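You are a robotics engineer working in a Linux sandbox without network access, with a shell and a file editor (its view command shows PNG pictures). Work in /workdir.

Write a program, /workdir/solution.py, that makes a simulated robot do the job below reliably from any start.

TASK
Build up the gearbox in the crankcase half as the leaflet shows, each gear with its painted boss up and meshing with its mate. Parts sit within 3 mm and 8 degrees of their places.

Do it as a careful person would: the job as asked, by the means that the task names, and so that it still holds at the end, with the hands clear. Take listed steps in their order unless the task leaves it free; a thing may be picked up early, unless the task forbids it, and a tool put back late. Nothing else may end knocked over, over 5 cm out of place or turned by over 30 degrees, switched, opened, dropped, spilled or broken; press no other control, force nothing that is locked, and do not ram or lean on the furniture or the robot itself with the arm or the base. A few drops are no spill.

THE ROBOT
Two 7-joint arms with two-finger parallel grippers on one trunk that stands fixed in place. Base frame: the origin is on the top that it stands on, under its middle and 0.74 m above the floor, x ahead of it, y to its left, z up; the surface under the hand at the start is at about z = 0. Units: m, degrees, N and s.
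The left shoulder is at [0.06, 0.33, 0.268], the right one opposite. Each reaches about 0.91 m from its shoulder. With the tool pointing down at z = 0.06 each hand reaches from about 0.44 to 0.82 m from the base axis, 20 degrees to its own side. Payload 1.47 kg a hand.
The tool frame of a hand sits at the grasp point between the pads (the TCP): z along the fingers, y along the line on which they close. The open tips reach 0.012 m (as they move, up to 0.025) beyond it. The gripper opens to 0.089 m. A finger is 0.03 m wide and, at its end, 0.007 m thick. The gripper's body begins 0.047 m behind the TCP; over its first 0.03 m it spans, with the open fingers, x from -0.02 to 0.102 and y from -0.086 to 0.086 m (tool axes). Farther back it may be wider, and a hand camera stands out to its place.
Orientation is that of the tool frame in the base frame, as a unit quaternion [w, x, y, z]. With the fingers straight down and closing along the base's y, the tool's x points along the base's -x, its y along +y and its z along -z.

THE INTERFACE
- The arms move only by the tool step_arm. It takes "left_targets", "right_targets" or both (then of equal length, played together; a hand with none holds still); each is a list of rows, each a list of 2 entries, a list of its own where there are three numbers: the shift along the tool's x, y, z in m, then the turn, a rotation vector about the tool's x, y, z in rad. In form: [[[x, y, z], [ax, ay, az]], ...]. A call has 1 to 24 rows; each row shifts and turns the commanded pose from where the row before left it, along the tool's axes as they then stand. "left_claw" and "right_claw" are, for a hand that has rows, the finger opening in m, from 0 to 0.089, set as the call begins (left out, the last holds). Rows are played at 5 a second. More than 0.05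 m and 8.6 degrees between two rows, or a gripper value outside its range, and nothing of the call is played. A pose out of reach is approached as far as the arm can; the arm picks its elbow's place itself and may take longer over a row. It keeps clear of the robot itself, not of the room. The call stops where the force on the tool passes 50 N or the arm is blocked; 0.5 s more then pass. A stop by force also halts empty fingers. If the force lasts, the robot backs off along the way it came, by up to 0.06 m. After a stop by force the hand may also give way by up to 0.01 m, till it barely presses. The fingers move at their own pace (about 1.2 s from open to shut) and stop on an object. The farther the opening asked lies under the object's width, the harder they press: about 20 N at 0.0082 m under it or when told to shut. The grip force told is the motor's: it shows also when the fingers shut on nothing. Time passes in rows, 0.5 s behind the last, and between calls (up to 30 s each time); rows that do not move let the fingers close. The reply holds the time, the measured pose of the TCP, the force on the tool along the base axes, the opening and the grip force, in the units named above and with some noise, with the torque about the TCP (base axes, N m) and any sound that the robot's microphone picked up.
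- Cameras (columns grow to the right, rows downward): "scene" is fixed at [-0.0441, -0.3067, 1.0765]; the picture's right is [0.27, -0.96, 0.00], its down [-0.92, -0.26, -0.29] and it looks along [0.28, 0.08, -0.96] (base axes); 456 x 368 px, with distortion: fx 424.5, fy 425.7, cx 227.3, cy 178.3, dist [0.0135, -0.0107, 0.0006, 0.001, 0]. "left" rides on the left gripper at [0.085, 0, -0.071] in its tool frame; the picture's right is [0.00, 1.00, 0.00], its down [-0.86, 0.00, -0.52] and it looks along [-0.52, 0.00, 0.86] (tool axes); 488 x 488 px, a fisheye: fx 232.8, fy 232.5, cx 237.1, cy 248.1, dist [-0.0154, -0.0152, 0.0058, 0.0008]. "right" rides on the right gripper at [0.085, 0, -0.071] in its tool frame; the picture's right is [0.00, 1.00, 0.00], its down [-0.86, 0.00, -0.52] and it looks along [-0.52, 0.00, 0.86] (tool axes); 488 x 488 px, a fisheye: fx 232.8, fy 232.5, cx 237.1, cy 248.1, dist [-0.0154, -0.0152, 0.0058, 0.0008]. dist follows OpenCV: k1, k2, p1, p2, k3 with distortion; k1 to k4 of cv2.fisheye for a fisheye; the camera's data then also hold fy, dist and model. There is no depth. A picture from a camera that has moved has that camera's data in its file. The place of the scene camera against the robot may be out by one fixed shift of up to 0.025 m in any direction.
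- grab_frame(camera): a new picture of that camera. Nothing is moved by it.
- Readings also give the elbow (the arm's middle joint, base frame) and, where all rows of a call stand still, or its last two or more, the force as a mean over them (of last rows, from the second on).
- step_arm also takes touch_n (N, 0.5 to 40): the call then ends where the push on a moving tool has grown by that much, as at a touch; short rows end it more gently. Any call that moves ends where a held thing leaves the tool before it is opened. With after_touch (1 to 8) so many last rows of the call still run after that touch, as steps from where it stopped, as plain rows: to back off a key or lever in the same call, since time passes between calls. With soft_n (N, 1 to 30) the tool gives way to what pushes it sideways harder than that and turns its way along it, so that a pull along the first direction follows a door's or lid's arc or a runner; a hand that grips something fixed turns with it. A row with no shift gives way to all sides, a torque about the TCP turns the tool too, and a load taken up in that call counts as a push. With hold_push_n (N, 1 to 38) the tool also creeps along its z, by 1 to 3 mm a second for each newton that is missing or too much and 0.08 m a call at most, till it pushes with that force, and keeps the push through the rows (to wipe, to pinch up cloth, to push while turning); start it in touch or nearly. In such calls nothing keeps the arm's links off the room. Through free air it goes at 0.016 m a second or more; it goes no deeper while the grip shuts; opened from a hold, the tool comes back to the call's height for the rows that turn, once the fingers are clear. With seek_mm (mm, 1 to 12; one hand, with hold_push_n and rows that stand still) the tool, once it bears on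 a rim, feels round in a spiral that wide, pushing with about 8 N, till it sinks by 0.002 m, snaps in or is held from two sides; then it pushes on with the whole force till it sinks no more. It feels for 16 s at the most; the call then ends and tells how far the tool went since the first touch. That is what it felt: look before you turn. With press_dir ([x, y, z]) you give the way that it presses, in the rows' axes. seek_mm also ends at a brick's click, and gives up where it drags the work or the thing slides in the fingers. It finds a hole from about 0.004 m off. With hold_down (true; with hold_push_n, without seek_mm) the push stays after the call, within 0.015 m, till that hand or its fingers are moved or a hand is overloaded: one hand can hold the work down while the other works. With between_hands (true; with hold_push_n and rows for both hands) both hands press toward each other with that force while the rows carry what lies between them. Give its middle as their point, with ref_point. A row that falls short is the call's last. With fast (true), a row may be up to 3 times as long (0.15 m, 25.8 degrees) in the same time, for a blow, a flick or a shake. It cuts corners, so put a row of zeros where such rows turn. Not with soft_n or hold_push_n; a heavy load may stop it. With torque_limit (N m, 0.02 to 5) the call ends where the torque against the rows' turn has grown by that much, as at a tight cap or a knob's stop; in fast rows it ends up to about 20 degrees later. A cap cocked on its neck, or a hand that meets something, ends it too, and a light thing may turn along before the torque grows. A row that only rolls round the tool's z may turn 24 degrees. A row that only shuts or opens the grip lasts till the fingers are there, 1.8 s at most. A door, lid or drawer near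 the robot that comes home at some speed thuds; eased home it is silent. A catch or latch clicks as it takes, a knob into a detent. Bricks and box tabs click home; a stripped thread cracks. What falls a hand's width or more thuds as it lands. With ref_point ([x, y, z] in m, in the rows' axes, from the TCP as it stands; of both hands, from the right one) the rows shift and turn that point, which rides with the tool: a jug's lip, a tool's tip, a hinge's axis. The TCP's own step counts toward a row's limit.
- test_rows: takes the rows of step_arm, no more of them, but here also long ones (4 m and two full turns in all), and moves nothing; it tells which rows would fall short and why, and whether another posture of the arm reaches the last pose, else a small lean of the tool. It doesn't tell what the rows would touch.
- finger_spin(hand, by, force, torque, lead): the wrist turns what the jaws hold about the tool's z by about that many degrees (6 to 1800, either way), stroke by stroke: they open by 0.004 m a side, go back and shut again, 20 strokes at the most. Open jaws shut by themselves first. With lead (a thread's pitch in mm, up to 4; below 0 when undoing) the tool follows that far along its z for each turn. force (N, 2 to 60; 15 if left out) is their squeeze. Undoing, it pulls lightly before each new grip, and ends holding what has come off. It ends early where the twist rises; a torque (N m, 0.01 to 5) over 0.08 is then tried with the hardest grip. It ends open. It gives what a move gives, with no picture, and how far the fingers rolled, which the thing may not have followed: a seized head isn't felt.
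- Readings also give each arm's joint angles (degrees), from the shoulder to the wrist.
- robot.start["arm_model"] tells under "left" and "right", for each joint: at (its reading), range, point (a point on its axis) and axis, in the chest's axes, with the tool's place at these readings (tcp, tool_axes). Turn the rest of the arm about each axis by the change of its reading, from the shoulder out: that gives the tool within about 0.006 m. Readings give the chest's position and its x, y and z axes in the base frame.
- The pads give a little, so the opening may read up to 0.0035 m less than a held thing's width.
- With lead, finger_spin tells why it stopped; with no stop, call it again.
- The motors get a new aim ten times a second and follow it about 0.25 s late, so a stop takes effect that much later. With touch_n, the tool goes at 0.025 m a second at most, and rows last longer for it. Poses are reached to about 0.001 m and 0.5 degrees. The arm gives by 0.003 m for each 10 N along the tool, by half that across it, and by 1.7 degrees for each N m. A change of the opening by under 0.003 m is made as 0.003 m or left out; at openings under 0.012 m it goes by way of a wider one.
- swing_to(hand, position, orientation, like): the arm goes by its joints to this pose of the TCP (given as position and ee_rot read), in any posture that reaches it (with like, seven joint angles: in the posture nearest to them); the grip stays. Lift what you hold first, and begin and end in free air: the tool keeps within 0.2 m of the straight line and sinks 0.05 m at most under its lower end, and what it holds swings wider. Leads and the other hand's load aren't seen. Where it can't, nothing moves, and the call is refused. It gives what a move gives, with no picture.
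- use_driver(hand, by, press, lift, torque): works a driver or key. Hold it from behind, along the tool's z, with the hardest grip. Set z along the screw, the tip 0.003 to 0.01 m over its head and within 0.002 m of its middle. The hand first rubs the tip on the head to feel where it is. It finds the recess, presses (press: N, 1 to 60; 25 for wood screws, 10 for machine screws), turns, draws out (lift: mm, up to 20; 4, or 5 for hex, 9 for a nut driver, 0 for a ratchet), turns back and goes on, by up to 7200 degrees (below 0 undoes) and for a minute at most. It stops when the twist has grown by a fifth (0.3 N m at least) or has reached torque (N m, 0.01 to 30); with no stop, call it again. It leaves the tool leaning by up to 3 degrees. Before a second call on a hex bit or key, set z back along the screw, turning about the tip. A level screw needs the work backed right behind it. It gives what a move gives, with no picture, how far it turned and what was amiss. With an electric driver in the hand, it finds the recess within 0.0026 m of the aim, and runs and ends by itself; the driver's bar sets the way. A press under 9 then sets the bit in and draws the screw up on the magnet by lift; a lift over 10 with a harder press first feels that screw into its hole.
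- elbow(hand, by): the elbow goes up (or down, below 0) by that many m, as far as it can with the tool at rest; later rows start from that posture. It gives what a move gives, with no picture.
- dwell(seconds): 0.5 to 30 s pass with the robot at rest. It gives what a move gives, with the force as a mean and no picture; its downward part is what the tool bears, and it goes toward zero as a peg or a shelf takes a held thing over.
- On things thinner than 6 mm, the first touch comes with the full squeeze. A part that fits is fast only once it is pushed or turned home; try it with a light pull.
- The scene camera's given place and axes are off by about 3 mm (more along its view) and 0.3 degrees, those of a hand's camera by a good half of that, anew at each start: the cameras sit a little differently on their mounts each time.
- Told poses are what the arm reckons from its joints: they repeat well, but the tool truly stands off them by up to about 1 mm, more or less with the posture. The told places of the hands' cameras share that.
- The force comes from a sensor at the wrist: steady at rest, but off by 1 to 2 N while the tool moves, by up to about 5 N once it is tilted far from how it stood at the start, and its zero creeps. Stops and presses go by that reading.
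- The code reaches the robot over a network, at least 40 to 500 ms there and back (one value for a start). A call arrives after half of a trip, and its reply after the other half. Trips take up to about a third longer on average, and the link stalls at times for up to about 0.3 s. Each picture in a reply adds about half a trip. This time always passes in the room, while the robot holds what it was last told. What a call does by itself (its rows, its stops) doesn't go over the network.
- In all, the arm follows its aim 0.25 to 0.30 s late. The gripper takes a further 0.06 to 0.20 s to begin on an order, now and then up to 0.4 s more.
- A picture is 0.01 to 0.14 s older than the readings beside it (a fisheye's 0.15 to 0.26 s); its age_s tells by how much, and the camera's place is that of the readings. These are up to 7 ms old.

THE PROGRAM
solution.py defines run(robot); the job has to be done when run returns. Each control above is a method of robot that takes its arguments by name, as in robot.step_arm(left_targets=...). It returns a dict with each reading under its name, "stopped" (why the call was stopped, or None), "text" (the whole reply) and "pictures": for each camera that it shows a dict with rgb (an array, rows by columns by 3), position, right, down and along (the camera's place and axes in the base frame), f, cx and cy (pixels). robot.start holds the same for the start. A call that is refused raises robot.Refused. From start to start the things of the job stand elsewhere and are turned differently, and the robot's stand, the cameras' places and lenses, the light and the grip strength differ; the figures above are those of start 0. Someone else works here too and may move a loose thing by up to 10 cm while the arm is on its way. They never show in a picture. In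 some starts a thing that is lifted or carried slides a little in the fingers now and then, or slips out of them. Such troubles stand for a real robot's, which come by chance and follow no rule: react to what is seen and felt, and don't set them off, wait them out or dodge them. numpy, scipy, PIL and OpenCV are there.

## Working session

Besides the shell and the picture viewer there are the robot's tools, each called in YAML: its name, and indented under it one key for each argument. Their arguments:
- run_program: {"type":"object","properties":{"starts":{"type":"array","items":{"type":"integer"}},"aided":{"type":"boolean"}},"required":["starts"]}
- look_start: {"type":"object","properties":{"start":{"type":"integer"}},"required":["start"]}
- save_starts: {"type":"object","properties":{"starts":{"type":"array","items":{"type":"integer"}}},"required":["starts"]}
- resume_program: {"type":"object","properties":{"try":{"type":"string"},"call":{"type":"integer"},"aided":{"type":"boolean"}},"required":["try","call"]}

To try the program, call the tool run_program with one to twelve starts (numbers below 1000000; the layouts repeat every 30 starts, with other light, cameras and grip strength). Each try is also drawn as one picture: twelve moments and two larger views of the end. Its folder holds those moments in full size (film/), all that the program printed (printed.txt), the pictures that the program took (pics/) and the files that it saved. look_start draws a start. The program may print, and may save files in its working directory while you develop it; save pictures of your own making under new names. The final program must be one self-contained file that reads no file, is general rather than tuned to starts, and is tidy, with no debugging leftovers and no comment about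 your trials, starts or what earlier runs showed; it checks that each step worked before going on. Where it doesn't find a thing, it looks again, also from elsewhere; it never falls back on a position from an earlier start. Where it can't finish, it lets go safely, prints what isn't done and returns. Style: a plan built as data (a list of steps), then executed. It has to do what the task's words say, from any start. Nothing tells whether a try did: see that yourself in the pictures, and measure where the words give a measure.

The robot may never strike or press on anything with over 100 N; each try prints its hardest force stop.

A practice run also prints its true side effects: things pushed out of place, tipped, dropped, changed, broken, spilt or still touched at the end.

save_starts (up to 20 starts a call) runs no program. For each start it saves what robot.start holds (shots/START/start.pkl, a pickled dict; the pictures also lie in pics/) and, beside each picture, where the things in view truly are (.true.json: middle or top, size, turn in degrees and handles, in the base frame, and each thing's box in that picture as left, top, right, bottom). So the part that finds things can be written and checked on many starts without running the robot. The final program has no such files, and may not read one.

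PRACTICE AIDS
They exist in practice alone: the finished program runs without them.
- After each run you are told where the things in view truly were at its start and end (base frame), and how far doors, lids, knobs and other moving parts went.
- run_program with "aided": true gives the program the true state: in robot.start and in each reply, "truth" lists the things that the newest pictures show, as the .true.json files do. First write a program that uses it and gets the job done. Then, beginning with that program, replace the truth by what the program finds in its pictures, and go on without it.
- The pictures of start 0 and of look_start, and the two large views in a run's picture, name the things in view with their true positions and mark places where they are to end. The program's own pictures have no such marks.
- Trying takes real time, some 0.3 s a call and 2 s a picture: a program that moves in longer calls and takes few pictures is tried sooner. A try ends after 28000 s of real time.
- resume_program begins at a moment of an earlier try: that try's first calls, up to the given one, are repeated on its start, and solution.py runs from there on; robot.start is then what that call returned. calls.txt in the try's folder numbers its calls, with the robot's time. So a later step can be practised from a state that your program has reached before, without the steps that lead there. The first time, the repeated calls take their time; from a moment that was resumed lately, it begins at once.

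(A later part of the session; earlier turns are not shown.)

```bash
cd /workdir; cat src/25_case.py src/30_shapes.py src/32_room.py
```

```text
# ---------------------------------------------------------------- the crankcase half
# Its frame stands on the bench's surface under the main shaft's seat; the lay shaft's seat lies toward -y.

MAIN_SEAT, LAY_SEAT = vec(0, 0, 56), vec(0, -42, 56)
DRUM_BOSS, KICK_BOSS = vec(60, -18.2, 56), vec(-12, -100.2, 56)
NEAR_LUG, FAR_LUG = vec(-74.4, -108.5, 58), vec(74.2, 87.6, 58)
SLOT = vec(-56, -7, 50)
CRANK_BOSS = vec(-4, 76, 48)
BOLT_LUGS = [vec(x, y, 58) for x, y in ((91.5, 27.35), (93.5, -66.6), (36.5, -129.1), (-58.1, -121.7),
                                        (-85.5, -3.5), (-64.5, 109.4), (11.6, 132.3))]
RIM = np.array([(100, -22), (98, -50), (91, -72), (62, -106), (30, -131), (0, -136), (-30, -133), (-58, -120),
                (-73, -90), (-80, -50), (-83, 0), (-81, 60), (-75, 90), (-62, 110), (-30, 124), (10, 130), (38, 126),
                (56, 113), (66, 88), (68, 62), (75, 42), (89, 26), (97, 5)], float)
RIM_TOP, WALL, CASE_FLOOR, RIB_TOP = 58, 6, 36, 44
RIBS = np.array([((19, -58, 0), (67, -92, 0)), ((-24, -59, 0), (-73, -72, 0)), ((30, 77, 0), (62, 75, 0)),
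                 ((-40, 79, 0), (-72, 76, 0)), ((-1, 25, 0), (-4, 42, 0)), ((-8, -114, 0), (-2, -132, 0))], float)
CASE_POSTS = ([(MAIN_SEAT, 25), (LAY_SEAT, 25), (DRUM_BOSS, 14), (KICK_BOSS, 14), (CRANK_BOSS, 34),
               (NEAR_LUG, 10.6), (FAR_LUG, 10.6)] + [(lug, 7) for lug in BOLT_LUGS])

# As (x, x, y, y, top): the board that the case is fixed on, with the shafts' rack, the washers' rail and the holders
# of the strainer and of the dowels; then the case's stand, the web between its seats and the strainer's pocket.
WOODEN_BLOCKS = [(-180.5, 129, -412, 387, 12), (74, 110.5, 162.5, 363, 35), (-75, -67, 165, 280, 20),
                 (-136, -114, -256, -198, 22), (-138, -114, -367, -287, 20)]
CASE_BLOCKS = [(-75, 75, -134, 111, 20), (-25, 25, -42, 0, 56), (-63, -49, -34, 20, 50)]


RIM_MAP = np.float32([outline_distance(row, RIM) for row in np.dstack(np.meshgrid(range(-250, 250), range(-250, 250)))])


def rim_distance(points):
    return sample(RIM_MAP, np.clip(points[..., :2] + 250, 0, 499))


def tub_distance(points):
    flat = np.stack([rim_distance(points), points[..., 2]], -1)
    return np.minimum(box_distance(flat, vec(-WALL, 0), vec(0, RIM_TOP)),
                      box_distance(flat, vec(-999, 0), vec(0, CASE_FLOOR)))


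def rectangle(centre, half_x, half_y):
    return centre + np.array([(1, 1, 0), (-1, 1, 0), (-1, -1, 0), (1, -1, 0)]) * (half_x, half_y, 0)


def case_edges():
    """The edges of the machined faces, which are brighter than what lies round them."""
    pieces = [arc(MAIN_SEAT, 25, 1, 0, 180), arc(LAY_SEAT, 25, 1, 180, 360),
              line(LAY_SEAT + 25 * EAST, MAIN_SEAT + 25 * EAST, 1),
              line(MAIN_SEAT - 25 * EAST, LAY_SEAT - 25 * EAST, 1),
              polygon(rectangle(SLOT, 7.1, 27.1), 1), polygon(rectangle(SLOT, 2.7, 22.3), -1),
              arc(CRANK_BOSS, 34, 1)]
    for seat in MAIN_SEAT, LAY_SEAT:
        pieces += [arc(seat, 17.7, -1), arc(seat - 6 * UP, 7.5, -1)]
    for boss, bore in (DRUM_BOSS, 6.4), (KICK_BOSS, 7.4):
        pieces += [arc(boss, 14, 1), arc(boss, bore, -1)]
    for lug, radius, bore in [(NEAR_LUG, 10.6, 5.3), (FAR_LUG, 10.6, 5.3)] + [(lug, 7, 2.4) for lug in BOLT_LUGS]:
        outward = azimuth(lug * (2, 1, 0))
        pieces += [arc(lug, radius, 1, outward - 80, outward + 80), arc(lug, bore, -1)]
    return joined(pieces)


CASE_EDGES = case_edges()


def spot_case(views):
    """Tries the case's edges at every place and turn in front of the robot, on level copies of the pictures."""
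    pitch, half = 2.0, 75
    grid = np.stack(np.meshgrid(np.arange(0, 700, pitch), np.arange(-650, 650, pitch), [57.0], indexing="ij"), -1)[:, :, 0]
    slope = 0
    for view in views:
        pixels = view.project(grid)
        level = cv2.GaussianBlur(sample(view.smooth.mean(2), pixels), (0, 0), 1)
        rise = np.stack(np.gradient(level), -1)
        slope = slope + rise / (norm(rise)[..., None] + 3) * view.shows(pixels)[..., None]
    slope = cv2.GaussianBlur(slope.astype(np.float32), (0, 0), 0.7)
    found = []
    for angle in range(0, 360, 2):
        edges = CASE_EDGES.placed(Pose(np.zeros(3), turn(UP, angle)))
        pattern = np.zeros((2 * half + 1, 2 * half + 1, 2), np.float32)
        cells = tuple(np.round(edges.points[:, :2] / pitch + half).astype(int).T)
        pattern[cells] = np.cross(UP, edges.tangents)[:, :2] * edges.polarity[:, None]
        match = cv2.matchTemplate(slope, pattern, cv2.TM_CCORR)
        row, column = np.unravel_index(match.argmax(), match.shape)
        found.append((match.max() / len(edges.points), angle, row + half, column + half))
    score, angle, row, column = max(found)
    return Pose(grid[row, column] * (1, 1, 0), turn(UP, angle)), score


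def fit_case(case, views, mount, mount_spread, reaches=(5, 3, 2, 1.5, 1.5)):
    """Fits the case's pose and a camera's mount to pictures. Also gives the share of the edges that agree."""
    stiffness = np.diag(np.concatenate([vec(20, 20, 0.01, 0.001, 0.001, 20), np.repeat(mount_spread, 3)]) ** -2)
    given, mount = mount, mount.copy()
    for reach in reaches:
        edges, rows = CASE_EDGES.placed(case), []
        for view in views:
            view = replace(view, mount=mount)
            offset, slope, clearness = seek_edges(view, edges, reach)
            by_camera = -rigid_slopes(slope, edges.points, view.pose.at).reshape(-1, 3) @ view.pose.axes
            rows.append((np.hstack([rigid_slopes(slope, edges.points, case.at), by_camera.reshape(-1, 6)]),
                         offset, clearness))
        slopes, offsets, weights = map(np.concatenate, zip(*rows))
        step = robust_step(slopes, offsets, weights, reach, stiffness, np.concatenate([np.zeros(6), (mount - given)[:6]]))
        case = Pose(case.at + step[:3] * (1, 1, 0), turn(UP, step[5]) @ case.axes)
        mount[:6] += step[6:]
    return case, mount, np.mean(weights * (abs(offsets) < 0.6))


def white_of(case, views):
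    """A camera's colour cast, from the case's bare faces."""
    faces = case(joined([arc(MAIN_SEAT, 21.5, 0, 0, 180), arc(LAY_SEAT, 21.5, 0, 180, 360),
                         arc(DRUM_BOSS, 10), arc(KICK_BOSS, 10.5)]).points)
    colour = np.median(np.concatenate([sample(view.smooth, view.project(faces)) for view in views]), 0)
    return colour / colour.mean()


# ---------------------------------------------------------------- the parts' shapes
# A part's frame has its origin in the middle of its foot, and z along its axis.

MODULE = 1.75
SIDEWAYS = Pose(np.zeros(3), turn(UP, 90))


class Shape:
    """What a part looks like: its edges, points in layers from its core to its surround, and whence each is seen.

    It can be pinched at its waists: each is a frame whose y is the line of closing, a width, and the two corners of
    where the pads may bear. Its spins are the turns about its axis that leave it the same.
    """
    teeth = 0

    def prepare(self, edges, directions):
        self.edges, self.directions = edges, directions
        cloud = np.random.default_rng(0).uniform(self.low - 8, self.high + 8, (50000, 3))
        depth = self.distance(cloud)
        skin = cloud[(depth > -1.5) & (depth < -0.5)]
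        self.skin = skin[self.tint(skin) >= 0][:300]
        self.skin_tint = self.tint(self.skin)
        self.halo = cloud[(depth > 2) & (depth < 4)][:300]
        self.core = cloud[depth < max(-4.5, 0.6 * depth.min())][:60]
        self.bulk = cloud[depth < 0, 2].mean()
        self.reversible = self.distance(self.skin * (1, 1, -1) + self.height * UP).max() < 0
        self.surround = cloud[(depth > 5) & (depth < 8)][:200]
        march = np.concatenate([np.arange(0, 10, 0.75), np.arange(10, 100, 2)])[:, None, None]

        def nearest(points, steps):
            return np.array([self.distance(points + steps * way).min(0) for way in directions])

        self.edge_seen = (nearest(edges.points, march[1:]) > -0.25) & (abs(directions @ edges.tangents.T) < 0.97)
        self.skin_seen = nearest(self.skin, march[4:]) > 0.3
        self.halo_seen = np.minimum(nearest(self.halo, march), nearest(self.halo, -march)) > 1.5


class Turned(Shape):
    """A part made on a lathe: sections (low, high, radius, tint) and painted rings (height, inner, outer, tint).

    One section may be rough, with teeth or a spring in place of clean edges. A chamfer is (depth, width).
    """
    round, spins = True, range(0, 360, 10)

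    def __init__(self, sections, bore=0.0, rings=(), rough=None, teeth=0, chamfer=(0, 0)):
        self.sections, self.bore, self.rings, self.teeth = sections, bore, rings, teeth
        self.height = sections[-1][1]
        self.radius = max(section[2] for section in sections)
        self.low, self.high = vec(-self.radius, -self.radius, 0), vec(self.radius, self.radius, self.height)
        self.rough = None if rough is None else sections[rough]
        self.waists = [(SIDEWAYS, 2 * radius, low * UP, high * UP) for low, high, radius, _ in sections]
        self.waists += [(SIDEWAYS.shifted((radius + bore) / 2 * EAST), radius - bore, low * UP, high * UP)
                        for low, high, radius, _ in sections if bore]
        if self.height <= 20:
            end = sections[-1][2] - chamfer[1]
            self.waists += [(Pose(self.height / 2 * UP, turn(EAST, 90)), self.height, vec(0, 0, 0), end * UP)]
        pitch = 1.0 if self.radius < 6 else 2.0
        plain = [section for section in sections if section is not self.rough]
        depth, width = chamfer
        circles = {(np.clip(z, depth, self.height - depth), round(radius)): radius
                   for low, high, radius, _ in plain for z in (low, high)}
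        if width:
            circles |= {(0, 0): sections[0][2] - width, (self.height, 0): sections[-1][2] - width}
        circles |= {(z, round(radius)): radius for z, inner, outer, _ in rings for radius in (inner, outer)}
        circles |= {(z, 0): bore for z in (0, self.height) if bore}
        pieces = [arc(z * UP, radius, pitch=pitch) for (z, _), radius in circles.items()]
        pieces += [line(vec(0, side * radius, low), vec(0, side * radius, high), pitch=pitch)
                   for low, high, radius, _ in plain for side in (-1, 1) if high - low > 3]
        slants = np.radians(np.arange(3, 180, 6))
        self.prepare(joined(pieces), np.stack([np.sin(slants), 0 * slants, np.cos(slants)], 1))
        edge_on, behind_rim = abs(np.cos(slants)) < 0.2, self.distance(self.edges.points + 1.5 * EAST) < 0.01
        self.edge_seen &= ~np.outer(edge_on, behind_rim)

    def distance(self, points):
        flat = np.stack([np.hypot(points[..., 0], points[..., 1]), points[..., 2]], -1)
        return np.min([box_distance(flat, vec(self.bore or -radius, low), vec(radius, high))
                       for low, high, radius, _ in self.sections], 0)

    def lowest(self, axes):
        """How far above the foot the lowest point lies, in an attitude."""
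        level = np.hypot(*axes[2, :2])
        return min(z * axes[2, 2] - radius * level for low, high, radius, _ in self.sections for z in (low, high))

    def tint(self, points):
        """The tint at points of the skin; none (-1) in the bore, among the teeth and where paint ends."""
        radial, height = norm(points[:, :2]), points[:, 2]
        tints = np.full(len(points), GREY)
        for low, high, _, tint in self.sections:
            tints[(height > low) & (height < high)] = tint
        for z, inner, outer, tint in self.rings:
            tints[(abs(height - z) < 3.5) & (radial > inner - 1) & (radial < outer + 2) & (tints != tint)] = -1
            tints[(abs(height - z) < 1.6) & (radial > inner + 0.5) & (radial < outer - 0.5)] = tint
        in_bore = (radial < self.bore + 1.5) & (abs(height - self.height / 2) < self.height / 2 - 1.5) & (self.bore > 0)
        return np.where(in_bore | (radial > self.radius - 3) & (self.teeth > 0), -1, tints)

    @staticmethod
    def facing(axes, toward):
        """The same axis, with x turned toward a direction."""
        side = unit(np.cross(axes[..., 2], toward + 1e-6))
        return np.stack([np.cross(side, axes[..., 2]), side, axes[..., 2]], -1)


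class Plate(Shape):
    """A flat frame, long along x and thin along y, round a window of brass gauze."""
    round, spins = False, (0, 180)

    def __init__(self, length, thickness, height, border):
        self.height, self.radius, self.border = height, length / 2, border
        self.low, self.high = vec(-length / 2, -thickness / 2, 0), vec(length / 2, thickness / 2, height)
        corners = corners_of(self.low, self.high)
        frames = [Pose(height / 2 * UP, axes) for axes in (SIDEWAYS.axes, np.eye(3), turn(EAST, 90))]
        halves = [abs(frame.local(self.high)) for frame in frames]
        self.waists = [(frame, 2 * half[1], -half * (1, 0, 1), half * (1, 0, 1)) for frame, half in zip(frames, halves)]
        pieces = [line(a, b) for a, b in itertools.combinations(corners, 2) if np.sum(a != b) == 1]
        ways = np.array([way for way in itertools.product((-1, -0.3, 0.3, 1), repeat=3) if 1 in np.abs(way)])
        self.prepare(joined(pieces), unit(ways))

    def distance(self, points):
        return box_distance(points, self.low, self.high)

    def lowest(self, axes):
        return (corners_of(self.low, self.high) @ axes[2]).min()

    def tint(self, points):
        return np.where(box_distance(points[:, ::2], self.low[::2], self.high[::2]) < -self.border, YELLOW, GREY)

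    @staticmethod
    def facing(axes, toward):
        return axes


def gear(teeth, paint):
    tip = MODULE * (teeth / 2 + 1)
    rings = [(16.2, 8.7, 12.2, paint)] + [(8.5, 12, min(16.6, tip - 4.5), paint)] * (teeth > 17)
    return Turned([(0, 8.5, tip, GREY), (8.5, 12, 12, GREY), (12, 16.2, 12.2, paint)], 7.7, rings, 0, teeth)


BEARING = Turned([(0, 11, 17.2, GREY)], 7.6, [(z, 10.5, 14.5, ORANGE) for z in (0, 11)])
MAIN_SHAFT = Turned([(0, 24, 7.3, GREY), (24, 33, 14, GREY), (33, 36, 8, GREY), (36, 41.3, 9.6, GREY),
                     (41.3, 103.3, 7.3, GREY)], rough=1, teeth=14, chamfer=(1.3, 1.3))
LAY_SHAFT = Turned([(0, 23, 7.3, GREY), (23, 25, 9.7, GREY), (25, 103.3, 7.3, GREY)], chamfer=(1.3, 1.3))
WASHER = Turned([(0, 2, 13.4, GREY)], 7.9)
DRUM = Turned([(0, 18, 6, GREY), (18, 80, 17.1, GREY), (80, 92.3, 5.8, GREY)],
              rings=[(z, 6, 15.3, GREY) for z in (18, 80)], chamfer=(0.8, 0.8))
SPINDLE = Turned([(0, 17.5, 6.8, GREY), (17.5, 22.5, 13.5, YELLOW), (22.5, 46, 12.4, GREY), (46, 50.3, 14, YELLOW),
                  (50.3, 88.4, 6.8, GREY)], rough=2, chamfer=(0.8, 0.8))
DOWEL = Turned([(0, 20, 5, GREY)], chamfer=(0.8, 2))
STRAINER = Plate(44, 5, 34, 4)


# ---------------------------------------------------------------- what stands in the way

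MARGIN = 10.0
LEAFLET_SLANT, LEAFLET_TOP, CLUTTER_TOP = 61.5, 275, 90


class Solid:
    """A thing in the room: its frame, the box round it in that frame, and a finer distance if it has one.

    The plain ones are those of the background's tint.
    """

    def __init__(self, pose, low, high, distance=None, plain=False):
        self.pose, self.plain = pose, plain
        self.distance = distance or (lambda points: box_distance(points, low, high))
        corners = pose(corners_of(low, high))
        self.low, self.high = corners.min(0), corners.max(0)

    def as_plain(self):
        solid = copy.copy(self)
        solid.plain = True
        return solid

    def grown(self, by):
        solid = copy.copy(self)
        solid.low, solid.high, solid.distance = self.low - by, self.high + by, lambda points: self.distance(points) - by
        return solid


def prism(flat_distance, top):
    """The distance from an upright body, given the one from its ground plan."""
    return lambda points: box_distance(np.stack([flat_distance(points), points[:, 2]], 1), vec(-999, 0), vec(0, top))


def post(at, radius, top):
    return Solid(Pose(at * (1, 1, 0)), vec(-radius, -radius, 0), vec(radius, radius, top),
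                 prism(lambda points: norm(points[:, :2]) - radius, top))


def fixed_solids(case):
    """The bench, the board with its racks, and the case's floor, wall, bosses and ribs."""
    solids = [Solid(Pose(np.zeros(3)), vec(-2000, -2000, -500), vec(2000, 2000, 0), plain=True)]
    solids += [Solid(case, vec(x0, y0, 0), vec(x1, y1, top), plain=True) for x0, x1, y0, y1, top in WOODEN_BLOCKS]
    solids += [Solid(case, vec(x0, y0, 0), vec(x1, y1, top)) for x0, x1, y0, y1, top in CASE_BLOCKS]
    solids += [post(case(at), radius, at[2]) for at, radius in CASE_POSTS]
    solids += [Solid(case * Pose(a, turn(UP, azimuth(b - a))), vec(0, -1.5, 0), vec(norm(b - a), 1.5, RIB_TOP)) for a, b in RIBS]
    return solids + [Solid(case, vec(-90, -140, 0), vec(105, 135, RIM_TOP), tub_distance)]


def robot_solids(shoulders):
    """The trunk with its foot and its bracket, and each arm's column with its flange."""
    origin = np.zeros(3)
    return ([post(origin, 22, 1100), post(origin, 51, 85), Solid(Pose(origin), vec(-130, -29, 0), vec(68, 29, 105))]
            + [post(at, *size) for at in shoulders for size in ((68, 15), (56, 330))])


def hand_solid(tool, opening):
    boxes = np.array([*hand_boxes(opening), WRIST_BOX])
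    return Solid(tool, boxes[:, 0].min(0), boxes[:, 1].max(0),
                 lambda points: box_distance(points[:, None], boxes[:, 0], boxes[:, 1]).min(1))


def large_thing(case, footprint):
    """What stands on a footprint: behind the case the leaflet, which leans back; elsewhere a bin or the like."""
    points = case.local(footprint)[:, :2]
    rows = np.round(points[:, 1] / 10)
    if points[:, 0].min() > 100 and np.ptp(points[:, 1]) > 300:
        front = np.array([min(points[rows == row], key=lambda point: point[0]) for row in np.unique(rows)[3:-3]])
        skew, foot = np.polyfit(front[:, 1], front[:, 0], 1)
        frame = case * Pose(vec(foot - 2, 0, 0), turn(UP, -np.degrees(np.arctan(skew))))
        across = frame.local(footprint)
        across = across[across[:, 0] < 40, 1]
        low, high = vec(0, across.min() - 3, 0), vec(300, across.max() + 3, LEAFLET_TOP)
        face = turn(NORTH, -LEAFLET_SLANT) @ UP
        return Solid(frame, low, high, lambda local: np.maximum(box_distance(local, low, high), local @ face))
    outline = cv2.boxPoints(cv2.minAreaRect(points.astype(np.float32))).astype(float)[::-1]
    return Solid(case, np.append(outline.min(0) - 12, 0), np.append(outline.max(0) + 12, CLUTTER_TOP),
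                 prism(lambda local: outline_distance(local, outline) - np.minimum(local[:, 2] / 5, 12), CLUTTER_TOP))


def gaps_to(solids, points, margin=MARGIN):
    """How far each set of points stays from each of the solids that are near: sets by solids."""
    columns = np.ascontiguousarray(points.reshape(-1, 3).T)
    low, high = columns.min(1, initial=np.inf) - margin, columns.max(1, initial=-np.inf) + margin
    near = [solid for solid in solids if (solid.low < high).all() and (solid.high > low).all()]
    gaps = np.full((len(near) + 1, len(points)), margin, float)
    for solid, row in zip(near, gaps):
        close = np.flatnonzero(columns[2] < solid.high[2] + margin)
        for values, least, most in zip(columns, solid.low - margin, solid.high + margin):
            close = close[(values[close] > least) & (values[close] < most)]
        np.minimum.at(row, close // points.shape[1], solid.distance(solid.pose.local(columns.T[close])))
    return gaps.T


def gaps_along(solids, points, poses, margin=MARGIN):
    return gaps_to(solids, np.array([pose(points) for pose in poses], np.float32), margin)


def meets(solids, points, directions, length=150):
    """Which rays run into a solid."""
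    rays = points[:, None] + np.arange(2, length, 3.5)[:, None] * unit(directions)[:, None]
    return gaps_to(solids, rays, 0).min(1) < -0.5


def crowding(gaps):
    """A cost that grows as the gaps close, and rules a pose out where one of them is all but shut."""
    return np.where(gaps.min(-1) < 0.7, np.inf, (3 * (1 - gaps / MARGIN) ** 3).sum(-1))
```

```bash
cd /workdir; cat src/34_sight.py src/35_find.py
```

```text
# ---------------------------------------------------------------- matching a part with pictures

CHANCE = np.random.default_rng(1)


def spaced(chosen, count):
    """At most so many of the chosen, evenly spread, as indices."""
    indices = np.flatnonzero(chosen)
    return indices[np.linspace(0, len(indices) - 1, min(count, len(indices))).astype(int)]


class Sight:
    """What a view would show of a part that stands about at a pose, among the solids in the room."""

    def __init__(self, shape, pose, view, solids):
        self.shape, self.view = shape, view
        self.toward = view.pose.at - pose.along(shape.height / 2)
        frame = self.facing(pose)
        row = (shape.directions @ (self.toward @ frame.axes)).argmax()

        def shown(points):
            return view.shows(view.project(frame(points))) & ~meets(solids, frame(points), view.pose.at - frame(points))

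        def on_background(points):
            return ~meets([solid for solid in solids if not solid.plain], frame(points), frame(points) - view.pose.at)

        edges = shape.edges.only(shape.edge_seen[row])
        self.edges = edges.only(shown(edges.points))
        self.share = len(self.edges.points) / len(edges.points)
        skin, halo = spaced(shape.skin_seen[row], 60), spaced(shape.halo_seen[row], 40)
        skin, halo = skin[shown(shape.skin[skin])], halo[shown(shape.halo[halo])]
        self.spots = np.concatenate([shape.skin[skin], shape.halo[halo]])
        self.tints = np.concatenate([shape.skin_tint[skin], np.full(len(halo), BACKGROUND)])
        self.shares = np.repeat([0.35 / max(len(skin), 10), 0.2 / max(len(halo), 10)], [len(skin), len(halo)])
        before_metal = ~on_background(self.spots)
        self.shares[before_metal & (self.tints == BACKGROUND)] = 0
        self.tints[before_metal & (self.tints == GREY)] = UNPAINTED
        if shape.teeth:
            face = shape.rough[int(self.toward @ pose.axis > 0)]
            angles = np.arange(4 * shape.teeth) * 90 / shape.teeth
            self.pitch_circle = (shape.radius - MODULE) * heading(angles) + face * UP
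            self.teeth_shown = shown(self.pitch_circle)

    def facing(self, pose):
        return Pose(pose.at, self.shape.facing(pose.axes, self.toward))

    def rate(self, at, axes, broad=False):
        """How well each of some poses explains the picture, up to 1: by its edges, its tints and its teeth."""
        view, turned = self.view, self.shape.facing(axes, self.toward).transpose(0, 2, 1)

        def pixels(points):
            return view.project(at[:, None] + points @ turned)

        edges = self.edges.only(spaced(np.ones(len(self.edges.points)), 80))
        on_edge = pixels(edges.points)
        run = pixels(edges.points + edges.tangents) - on_edge
        (x, y), lengths = np.moveaxis(unit(run), -1, 0), norm(run[0])
        grain = sample(view.broad_grain if broad else view.grain, on_edge) / GRAIN_SCALE
        mark = (grain[..., 0] * (y * y - x * x) - grain[..., 1] * 2 * x * y) @ lengths / max(lengths.sum(), 12)
        mark = 0.6 * np.minimum(mark, 0.3 + 0.5 * mark)
        support = (view.tints(view.cells(pixels(self.spots))) * TINT_SUPPORT[self.tints]).sum(-1)
        mark += 0.5 * UNTOLD + (support - UNTOLD) @ self.shares
        if self.shape.teeth:
            shades = sample(view.smooth, pixels(self.pitch_circle))
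            ripple = (shades - np.roll(shades, 2, 1)) * self.teeth_shown[:, None]
            ripple /= norm(ripple)[..., None] + 3
            beat = np.einsum("pkc,k->pc", ripple, 1j ** np.arange(len(self.pitch_circle)))
            mark += 0.5 * (norm(abs(beat)) - 0.25 * self.teeth_shown.sum()) / max(self.teeth_shown.sum(), 60)
        return mark


def sights_of(shape, pose, views, solids, count=5):
    """The part as the nearest views would show it."""
    middle = pose.along(shape.height / 2)
    showing = [view for view in views if view.shows(view.project(middle)) and norm(view.pose.at - middle) < 480]
    showing.sort(key=lambda view: norm(view.pose.at - middle))
    return [Sight(shape, pose, view, solids) for view in showing[:count]]


def rate(sights, poses, broad=False):
    at, axes = np.array([pose.at for pose in poses]), np.array([pose.axes for pose in poses])
    mark = np.average([sight.rate(at, axes, broad) for sight in sights], 0,
                      [(sight.share + 0.01) / norm(sight.toward) for sight in sights])
    return 0.3 + (mark - 0.3) * min(1, max(sight.share for sight in sights) / 0.6)


def jostle(sights, pose, spread, rounds, crowd=60):
    """Improves a pose by trying many near it, round after round. Also gives its rating."""
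    spread = np.array(spread, float)
    for _ in range(rounds):
        middle = pose.along(sights[0].shape.height / 2)
        steps = CHANCE.normal(size=(crowd, 6)) * spread
        steps[0] = 0
        poses = [pose.turned(rotation, middle).shifted(step[:3]) for rotation, step in zip(turn(steps[:, 3:]), steps)]
        best = steps[np.argsort(-rate(sights, poses, spread[0] > 1.8))[:crowd // 10]]
        pose = pose.turned(turn(best[:, 3:].mean(0)), middle).shifted(best[:, :3].mean(0))
        spread = 0.5 * spread + 0.4 * best.std(0)
    return pose, rate(sights, [pose])[0]


def fit_pose(sights, pose, spread, reaches=(3, 2, 1.5, 1.5), axes=np.eye(3)):
    """Fits a part's edges to the pictures, within a spread of shifts and turns. Also gives the share that agree."""
    springs = np.kron(np.eye(2), axes) / spread
    stiffness, strain = springs @ springs.T, np.zeros(6)
    for reach in reaches:
        middle, rows = pose.along(sights[0].shape.height / 2), []
        for sight in sights:
            edges = sight.edges.placed(sight.facing(pose))
            offset, slope, clearness = seek_edges(sight.view, edges, reach)
            rows.append((rigid_slopes(slope, edges.points, middle), offset, clearness))
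        slopes, offsets, weights = map(np.concatenate, zip(*rows))
        step = robust_step(slopes, offsets, weights, reach, stiffness, strain)
        strain += step
        pose = pose.turned(turn(step[3:]), middle).shifted(step[:3])
    return pose, np.sum(weights * (abs(offsets) < 0.6)) / max(len(weights), 20)


# ---------------------------------------------------------------- finding parts

VOXEL = 4.0
LEVELS = (0, 12, 20)
FOUND, SURE = 0.46, 0.6


class Hull:
    """A box of the room in voxels: how surely each one is filled, with which paint, and how surely it is empty.

    Parts are sought in it with their lowest points at some levels.
    """

    def __init__(self, views, low, high, levels=LEVELS):
        self.low, self.levels = low, levels
        size = np.ceil((high - low) / VOXEL).astype(int)
        self.evidence = np.zeros((BACKGROUND + 1, *size), np.float32)
        for first in range(0, size[0], 8):
            slab = self.evidence[:, first:first + 8]
            grid = self.points(np.moveaxis(np.indices(slab.shape[1:]), 0, -1) + (first, 0, 0))
            counts, sums = np.zeros(slab.shape[1:]), np.zeros((*slab.shape[1:], BACKGROUND + 1))
            for view in views:
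                near = np.nonzero(norm(grid[:, :, 0] - view.pose.at) < 470)
                cells = view.cells(view.project(grid[near]))
                sums[near] += view.tints(cells) * view.free[cells][..., None]
                counts[near] += view.free[cells]
            shares = np.moveaxis(np.maximum(sums, 0), -1, 0) / np.maximum(counts, 2)
            filled = shares[:BACKGROUND].sum(0) ** 2
            slab[:] = [filled, *(filled ** 0.3 * shares[1:BACKGROUND] ** 0.7), 1 - filled]

    def points(self, cells):
        return self.low + VOXEL * cells

    def footprints(self):
        """Where large things stand."""
        filled = (self.evidence[GREY, :, :, :1] > 0.6).astype(np.uint8)
        labels, count = ndimage.label(cv2.morphologyEx(filled, cv2.MORPH_OPEN, np.ones((9, 9), np.uint8)))
        patches = [np.argwhere(labels[..., None] == label) for label in range(1, count + 1)]
        return [self.points(cells) for cells in patches if len(cells) > 400]

    def leave_out(self, solids, margin):
        for cells in np.array_split(np.argwhere(self.evidence[GREY] > 0.03), 12):
            inside = gaps_to(solids, self.points(cells)[:, None], margin).min(1) < margin
            self.evidence[(slice(BACKGROUND), *cells[inside].T)] = 0

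    def match(self, shape, axes, level):
        """For a part that rests on a level in one attitude: how well it matches at each place, and its foot's height.

        The upper side counts for more, since low down bare steel mirrors the board.
        """
        foot = level - shape.lowest(axes)
        core = shape.core @ axes.T
        weights = 0.3 + (core[:, 2] - core[:, 2].min()) / np.ptp(core[:, 2])
        surround = shape.surround @ axes.T
        surround = surround[surround[:, 2] > core[:, 2].mean() - 3][:40]
        painted = spaced(shape.skin_tint != GREY, 30)
        groups = [(core, GREY, weights / weights.sum()), (surround, BACKGROUND, 0.7 / len(surround)),
                  (shape.skin[painted] @ axes.T, shape.skin_tint[painted], 0.5 / max(len(painted), 1))]
        _, rows, columns, layers = self.evidence.shape
        total = np.zeros((rows, columns), np.float32)
        for points, channels, weights in groups:
            cells = np.round((points + (foot - self.low[2]) * UP) / VOXEL).astype(int)
            for i, j, k, channel, weight in np.broadcast(*cells.T, channels, weights):
                layer = self.evidence[channel, max(i, 0):rows + min(i, 0), max(j, 0):columns + min(j, 0),
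                                      min(max(k, 0), layers - 1)]
                total[max(-i, 0):rows - max(i, 0), max(-j, 0):columns - max(j, 0)] += np.float32(weight) * layer
        return total, foot

    def guesses(self, shape, attitudes, count):
        """The distinct poses in which a part matches best."""
        found, distinct = [], []
        for axes, level in itertools.product(attitudes, self.levels):
            total, foot = self.match(shape, axes, level)
            peaks = np.argwhere((total >= cv2.dilate(total, np.ones((5, 5), np.uint8))) & (total > 0.65))
            for i, j in peaks[np.argsort(-total[tuple(peaks.T)])[:count]]:
                found.append((total[i, j], i, j, foot, axes))
        for _, i, j, foot, axes in sorted(found, key=lambda guess: -guess[0]):
            pose = Pose(self.points(vec(i, j, 0)) + (foot - self.low[2]) * UP, axes)
            if not any(norm(pose.along(shape.height / 2) - other.along(shape.height / 2)) < 10
                       and between(pose.axis, other.axis) < 35 for other in distinct):
                distinct.append(pose)
            if len(distinct) == count:
                break
        return distinct


def tipped(slant, count):
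    return [turn(heading(side), slant) for side in np.arange(count) * 360 / count]


def attitudes(shape):
    """The ways in which a part may rest: upright, lying, leaning."""
    if not shape.round:
        return [[turn(UP, side) @ turn(EAST, slant) for side in range(0, end, 15)]
                for slant, end in ((0, 180), (90, 360), (60, 360))]
    if shape.height > 2 * shape.radius + 5:
        return [[np.eye(3)], tipped(90, 36) + tipped(180, 1),
                [axes for slant in (20, 35, 48, 60, 72, 82, 105, 130) for axes in tipped(slant, 24)]]
    return [[np.eye(3)], tipped(28, 8) + tipped(180, 1), tipped(55, 8) + tipped(90, 12) + tipped(150, 8)]


def is_vacant(shape, pose, parts):
    """Whether a part at a pose would fill none of the same room as the known ones."""
    return all(np.mean(other.shape.distance(other.pose.local(pose(shape.skin))) < 0.5) < 0.08
               and np.mean(shape.distance(pose.local(other.pose(other.shape.skin))) < 0.5) < 0.08
               for other in parts if other.pose)


def implausible(shape, pose, solids):
    """Whether a part at a pose would float, or be deep inside something tall such as the leaflet."""
    tall, skin = [solid for solid in solids if solid.high[2] > RIM_TOP + 5], pose(shape.skin)[:, None]
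    return gaps_to(solids, skin).min() > 5 or np.mean(gaps_to(tall, skin).min(1) < -8) > 0.3


def play_of(shape):
    """The shifts and turns by which a rough pose may be out."""
    tilt = min(12, 250 / max(shape.height, 2 * shape.radius))
    return vec(2, 2, 2, tilt, tilt, tilt)


def rested(shape, pose, solids, level=None):
    """The nearest pose in which a part stands or lies flat on the bench, the board, the rail or the case."""
    standing = abs(pose.axis[2]) > 0.7
    axis = unit(pose.axis * ((0, 0, 1) if standing else (1, 1, 0)))
    pose = pose.turned(swing(pose.axis, axis), pose.along(shape.height / 2))
    if not shape.round:
        pose = pose.turned(swing(pose.axes[:, 0], unit(pose.axes[:, 0] * (1, 1, 0))), pose.along(shape.height / 2))
    low = pose.at[2] + shape.lowest(pose.axes)
    levels = LEVELS + (CASE_FLOOR, CRANK_BOSS[2], MAIN_SEAT[2])
    probes = np.array([[vec(*pose.along(shape.height / 2)[:2], level - 2)] for level in levels])
    borne = gaps_to(solids, probes).min(1) < 0
    levels = [level for level, held in zip(levels, borne) if held][int(borne[1]):]
    return pose.shifted(((level or min(levels, key=lambda level: abs(level - low))) - low) * UP)


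def polished(shape, pose, views, solids, spread):
    sights = sights_of(shape, pose, views, solids)
    if not sights:
        return pose, 0.0
    trials = [jostle(sights, pose, spread, 4)]
    if spread[3] and trials[0][1] > 0.4 and trials[0][0].axis[2] < 0.99:
        trials += [jostle(sights, trials[0][0], spread * (1, 1, 1, wider, wider, wider), 7, 100) for wider in (1, 1.4, 1.8)]
    pose, _ = max(trials, key=lambda trial: trial[1])
    fitted, _ = fit_pose(sights, pose, 2 * spread + 0.01)
    scores = rate(sights, [pose, fitted])
    return (fitted if scores[1] > scores[0] - 0.03 else pose), scores.max()


def refined(shape, pose, views, solids):
    """The pose near a rough one that the pictures bear out best, resting flat if they allow it, and its score."""
    flat, flat_score = polished(shape, rested(shape, pose, solids), views, solids, play_of(shape) * (1, 1, 0, 0, 0, 1))
    apart = between(flat.axis, pose.axis) > 10 or norm(flat.at - pose.at) > 7
    free, free_score = polished(shape, pose if apart else flat, views, solids, play_of(shape))
    if flat_score > free_score - 0.04 or abs(free.axis[2]) > 0.99 and norm(free.at - flat.at) < 3:
        return flat, max(flat_score, free_score - 0.04)
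    return free, free_score - 0.04


def end_for_end(shape, pose):
    """The pose turned over, with the part's bulk kept where it is."""
    return pose.turned(turn(pose.axes[:, 1], 180), pose.along(shape.bulk))


def either_way(shape, pose, views, solids):
    """A rough pose refined, or else the same end for end; in doubt a part stands the right way up."""
    ways = [pose] if shape.reversible else [pose, end_for_end(shape, pose)]
    return max((refined(shape, way, views, solids) for way in ways), key=lambda found: found[1] + 0.03 * found[0].axis[2])


def candidates(shape, guesses, views, solids, known, judge, count):
    """The few of some rough poses that the pictures bear out best, refined and scored."""
    tried = []
    for pose in guesses:
        sights = sights_of(shape, pose, views, solids)
        if sum(sight.share > 0.3 for sight in sights) > 1:
            tried.append(jostle(sights, pose, play_of(shape) * (1 if pose.axis[2] == 1 else 2), 4, 50))
    tried = [trial for trial in tried if not implausible(shape, trial[0], solids) and is_vacant(shape, trial[0], known)]
    tried.sort(key=lambda trial: -(trial[1] + judge(*trial)))
    return [refined(shape, pose, views, solids) for pose, _ in tried[:count]]


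@dataclass(eq=False)
class Part:
    """One of the gearbox' parts. While it is sought, it has a doubtful pose or none, and maybe a spot where it was lost.

    Its score is that of its find; later pictures have to reach the bar for it to count as still there.
    """
    shape: Shape
    pose: Pose = None
    score: float = 0.0
    bar: float = 0.0
    sought: bool = True
    lost_at: np.ndarray = None
    seated: bool = False
    mishaps: Counter = field(default_factory=Counter)
    refuted: list = field(default_factory=list)

    def find(self, pose, score):
        self.pose, self.score, self.sought = pose, score, score < SURE
        self.expect(score)

    def expect(self, score):
        self.bar = np.clip(score - 0.15, 0.35, 0.5)

    def lose(self, near):
        self.pose, self.score, self.sought, self.lost_at = None, 0.0, True, near

    def refute(self):
        """Notes that the part is not to be had where it seemed to be."""
        self.refuted.append(self.middle)
        self.lose(self.middle)

    @property
    def middle(self):
        return self.pose.along(self.shape.height / 2)

    @property
    def solid(self):
        return Solid(self.pose, self.shape.low, self.shape.high, self.shape.distance)


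def credit(shape, pose, score, refuted, casting, berths):
    """A find's score, less for standing on a thin edge or being sunk in the casting; barely enough at a refuted spot."""
    score -= 0.15 * (shape.height < 3 and abs(pose.axis[2]) < 0.4)
    if not any(owner is shape and norm(pose.along(shape.height / 2) - berth.along(shape.height / 2)) < 6
               for owner, berth in berths):
        depth = -np.percentile(gaps_to(casting, pose(shape.skin)[:, None]).min(1), 10)
        score -= 0.05 * np.clip(depth - 1.5, 0, 5)
    repeats = sum(norm(pose.along(shape.height / 2) - spot) < 8 for spot in refuted)
    return min(score, FOUND + (score - FOUND) * 0.3 ** repeats)


def locate(parts, hulls, views, room, berths, caution=0.0, casting=()):
    """Finds the parts that are sought, trying some berths and their doubtful poses along with the hulls' guesses.

    The striking ones come first, as a piece of one can pass for a plain part. Caution holds a find back till more
    attitudes have been tried. Gives the doubtful finds, the best first.
    """
    offers = [(part.score, part.shape, part.pose) for part in parts if part.sought and part.pose]
    for part in parts:
        part.pose = None if part.sought else part.pose
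    stages = [[part for part in parts if part.shape not in (MAIN_SHAFT, LAY_SHAFT, WASHER, DOWEL)],
              [part for part in parts if part.shape in (MAIN_SHAFT, LAY_SHAFT)],
              [part for part in parts if part.shape in (WASHER, DOWEL)]]
    passes = [(0, 5, 0.62 + caution), (1, 12, 0.6 + caution), (2, 16, 0.56), (0, 16, 0.54), (2, 80, FOUND), (0, 16, FOUND)]
    for stage, (way, tries, bar) in itertools.product(stages, passes):
        known = [part for part in parts if part.pose]
        missing = [part for part in stage if not part.pose]
        solids = room + [part.solid for part in known]
        for hull in hulls if missing else ():
            hull.leave_out([part.solid for part in known], 4)
            for shape, count in Counter(part.shape for part in missing).items():
                guesses = hull.guesses(shape, attitudes(shape)[way], tries * count + 2)
                guesses += [pose for owner, pose in berths if owner is shape and not way]
                refuted = [spot for part in missing if part.shape is shape for spot in part.refuted]
                judge = partial(credit, shape, refuted=refuted, casting=casting, berths=berths)
                offers += [(judge(pose, score), shape, pose)
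                           for pose, score in candidates(shape, guesses, views, solids, known, judge, count + way + 1)]
        offers.sort(key=lambda offer: -offer[0])
        for score, shape, pose in offers:
            takers = [part for part in missing if part.shape is shape and not part.pose]
            if takers and score > bar and is_vacant(shape, pose, parts):
                takers[0].find(pose, score)
    TRACE("offers", offers)
    return [(shape, pose.along(shape.height / 2)) for _, shape, pose in offers if is_vacant(shape, pose, parts)]
```

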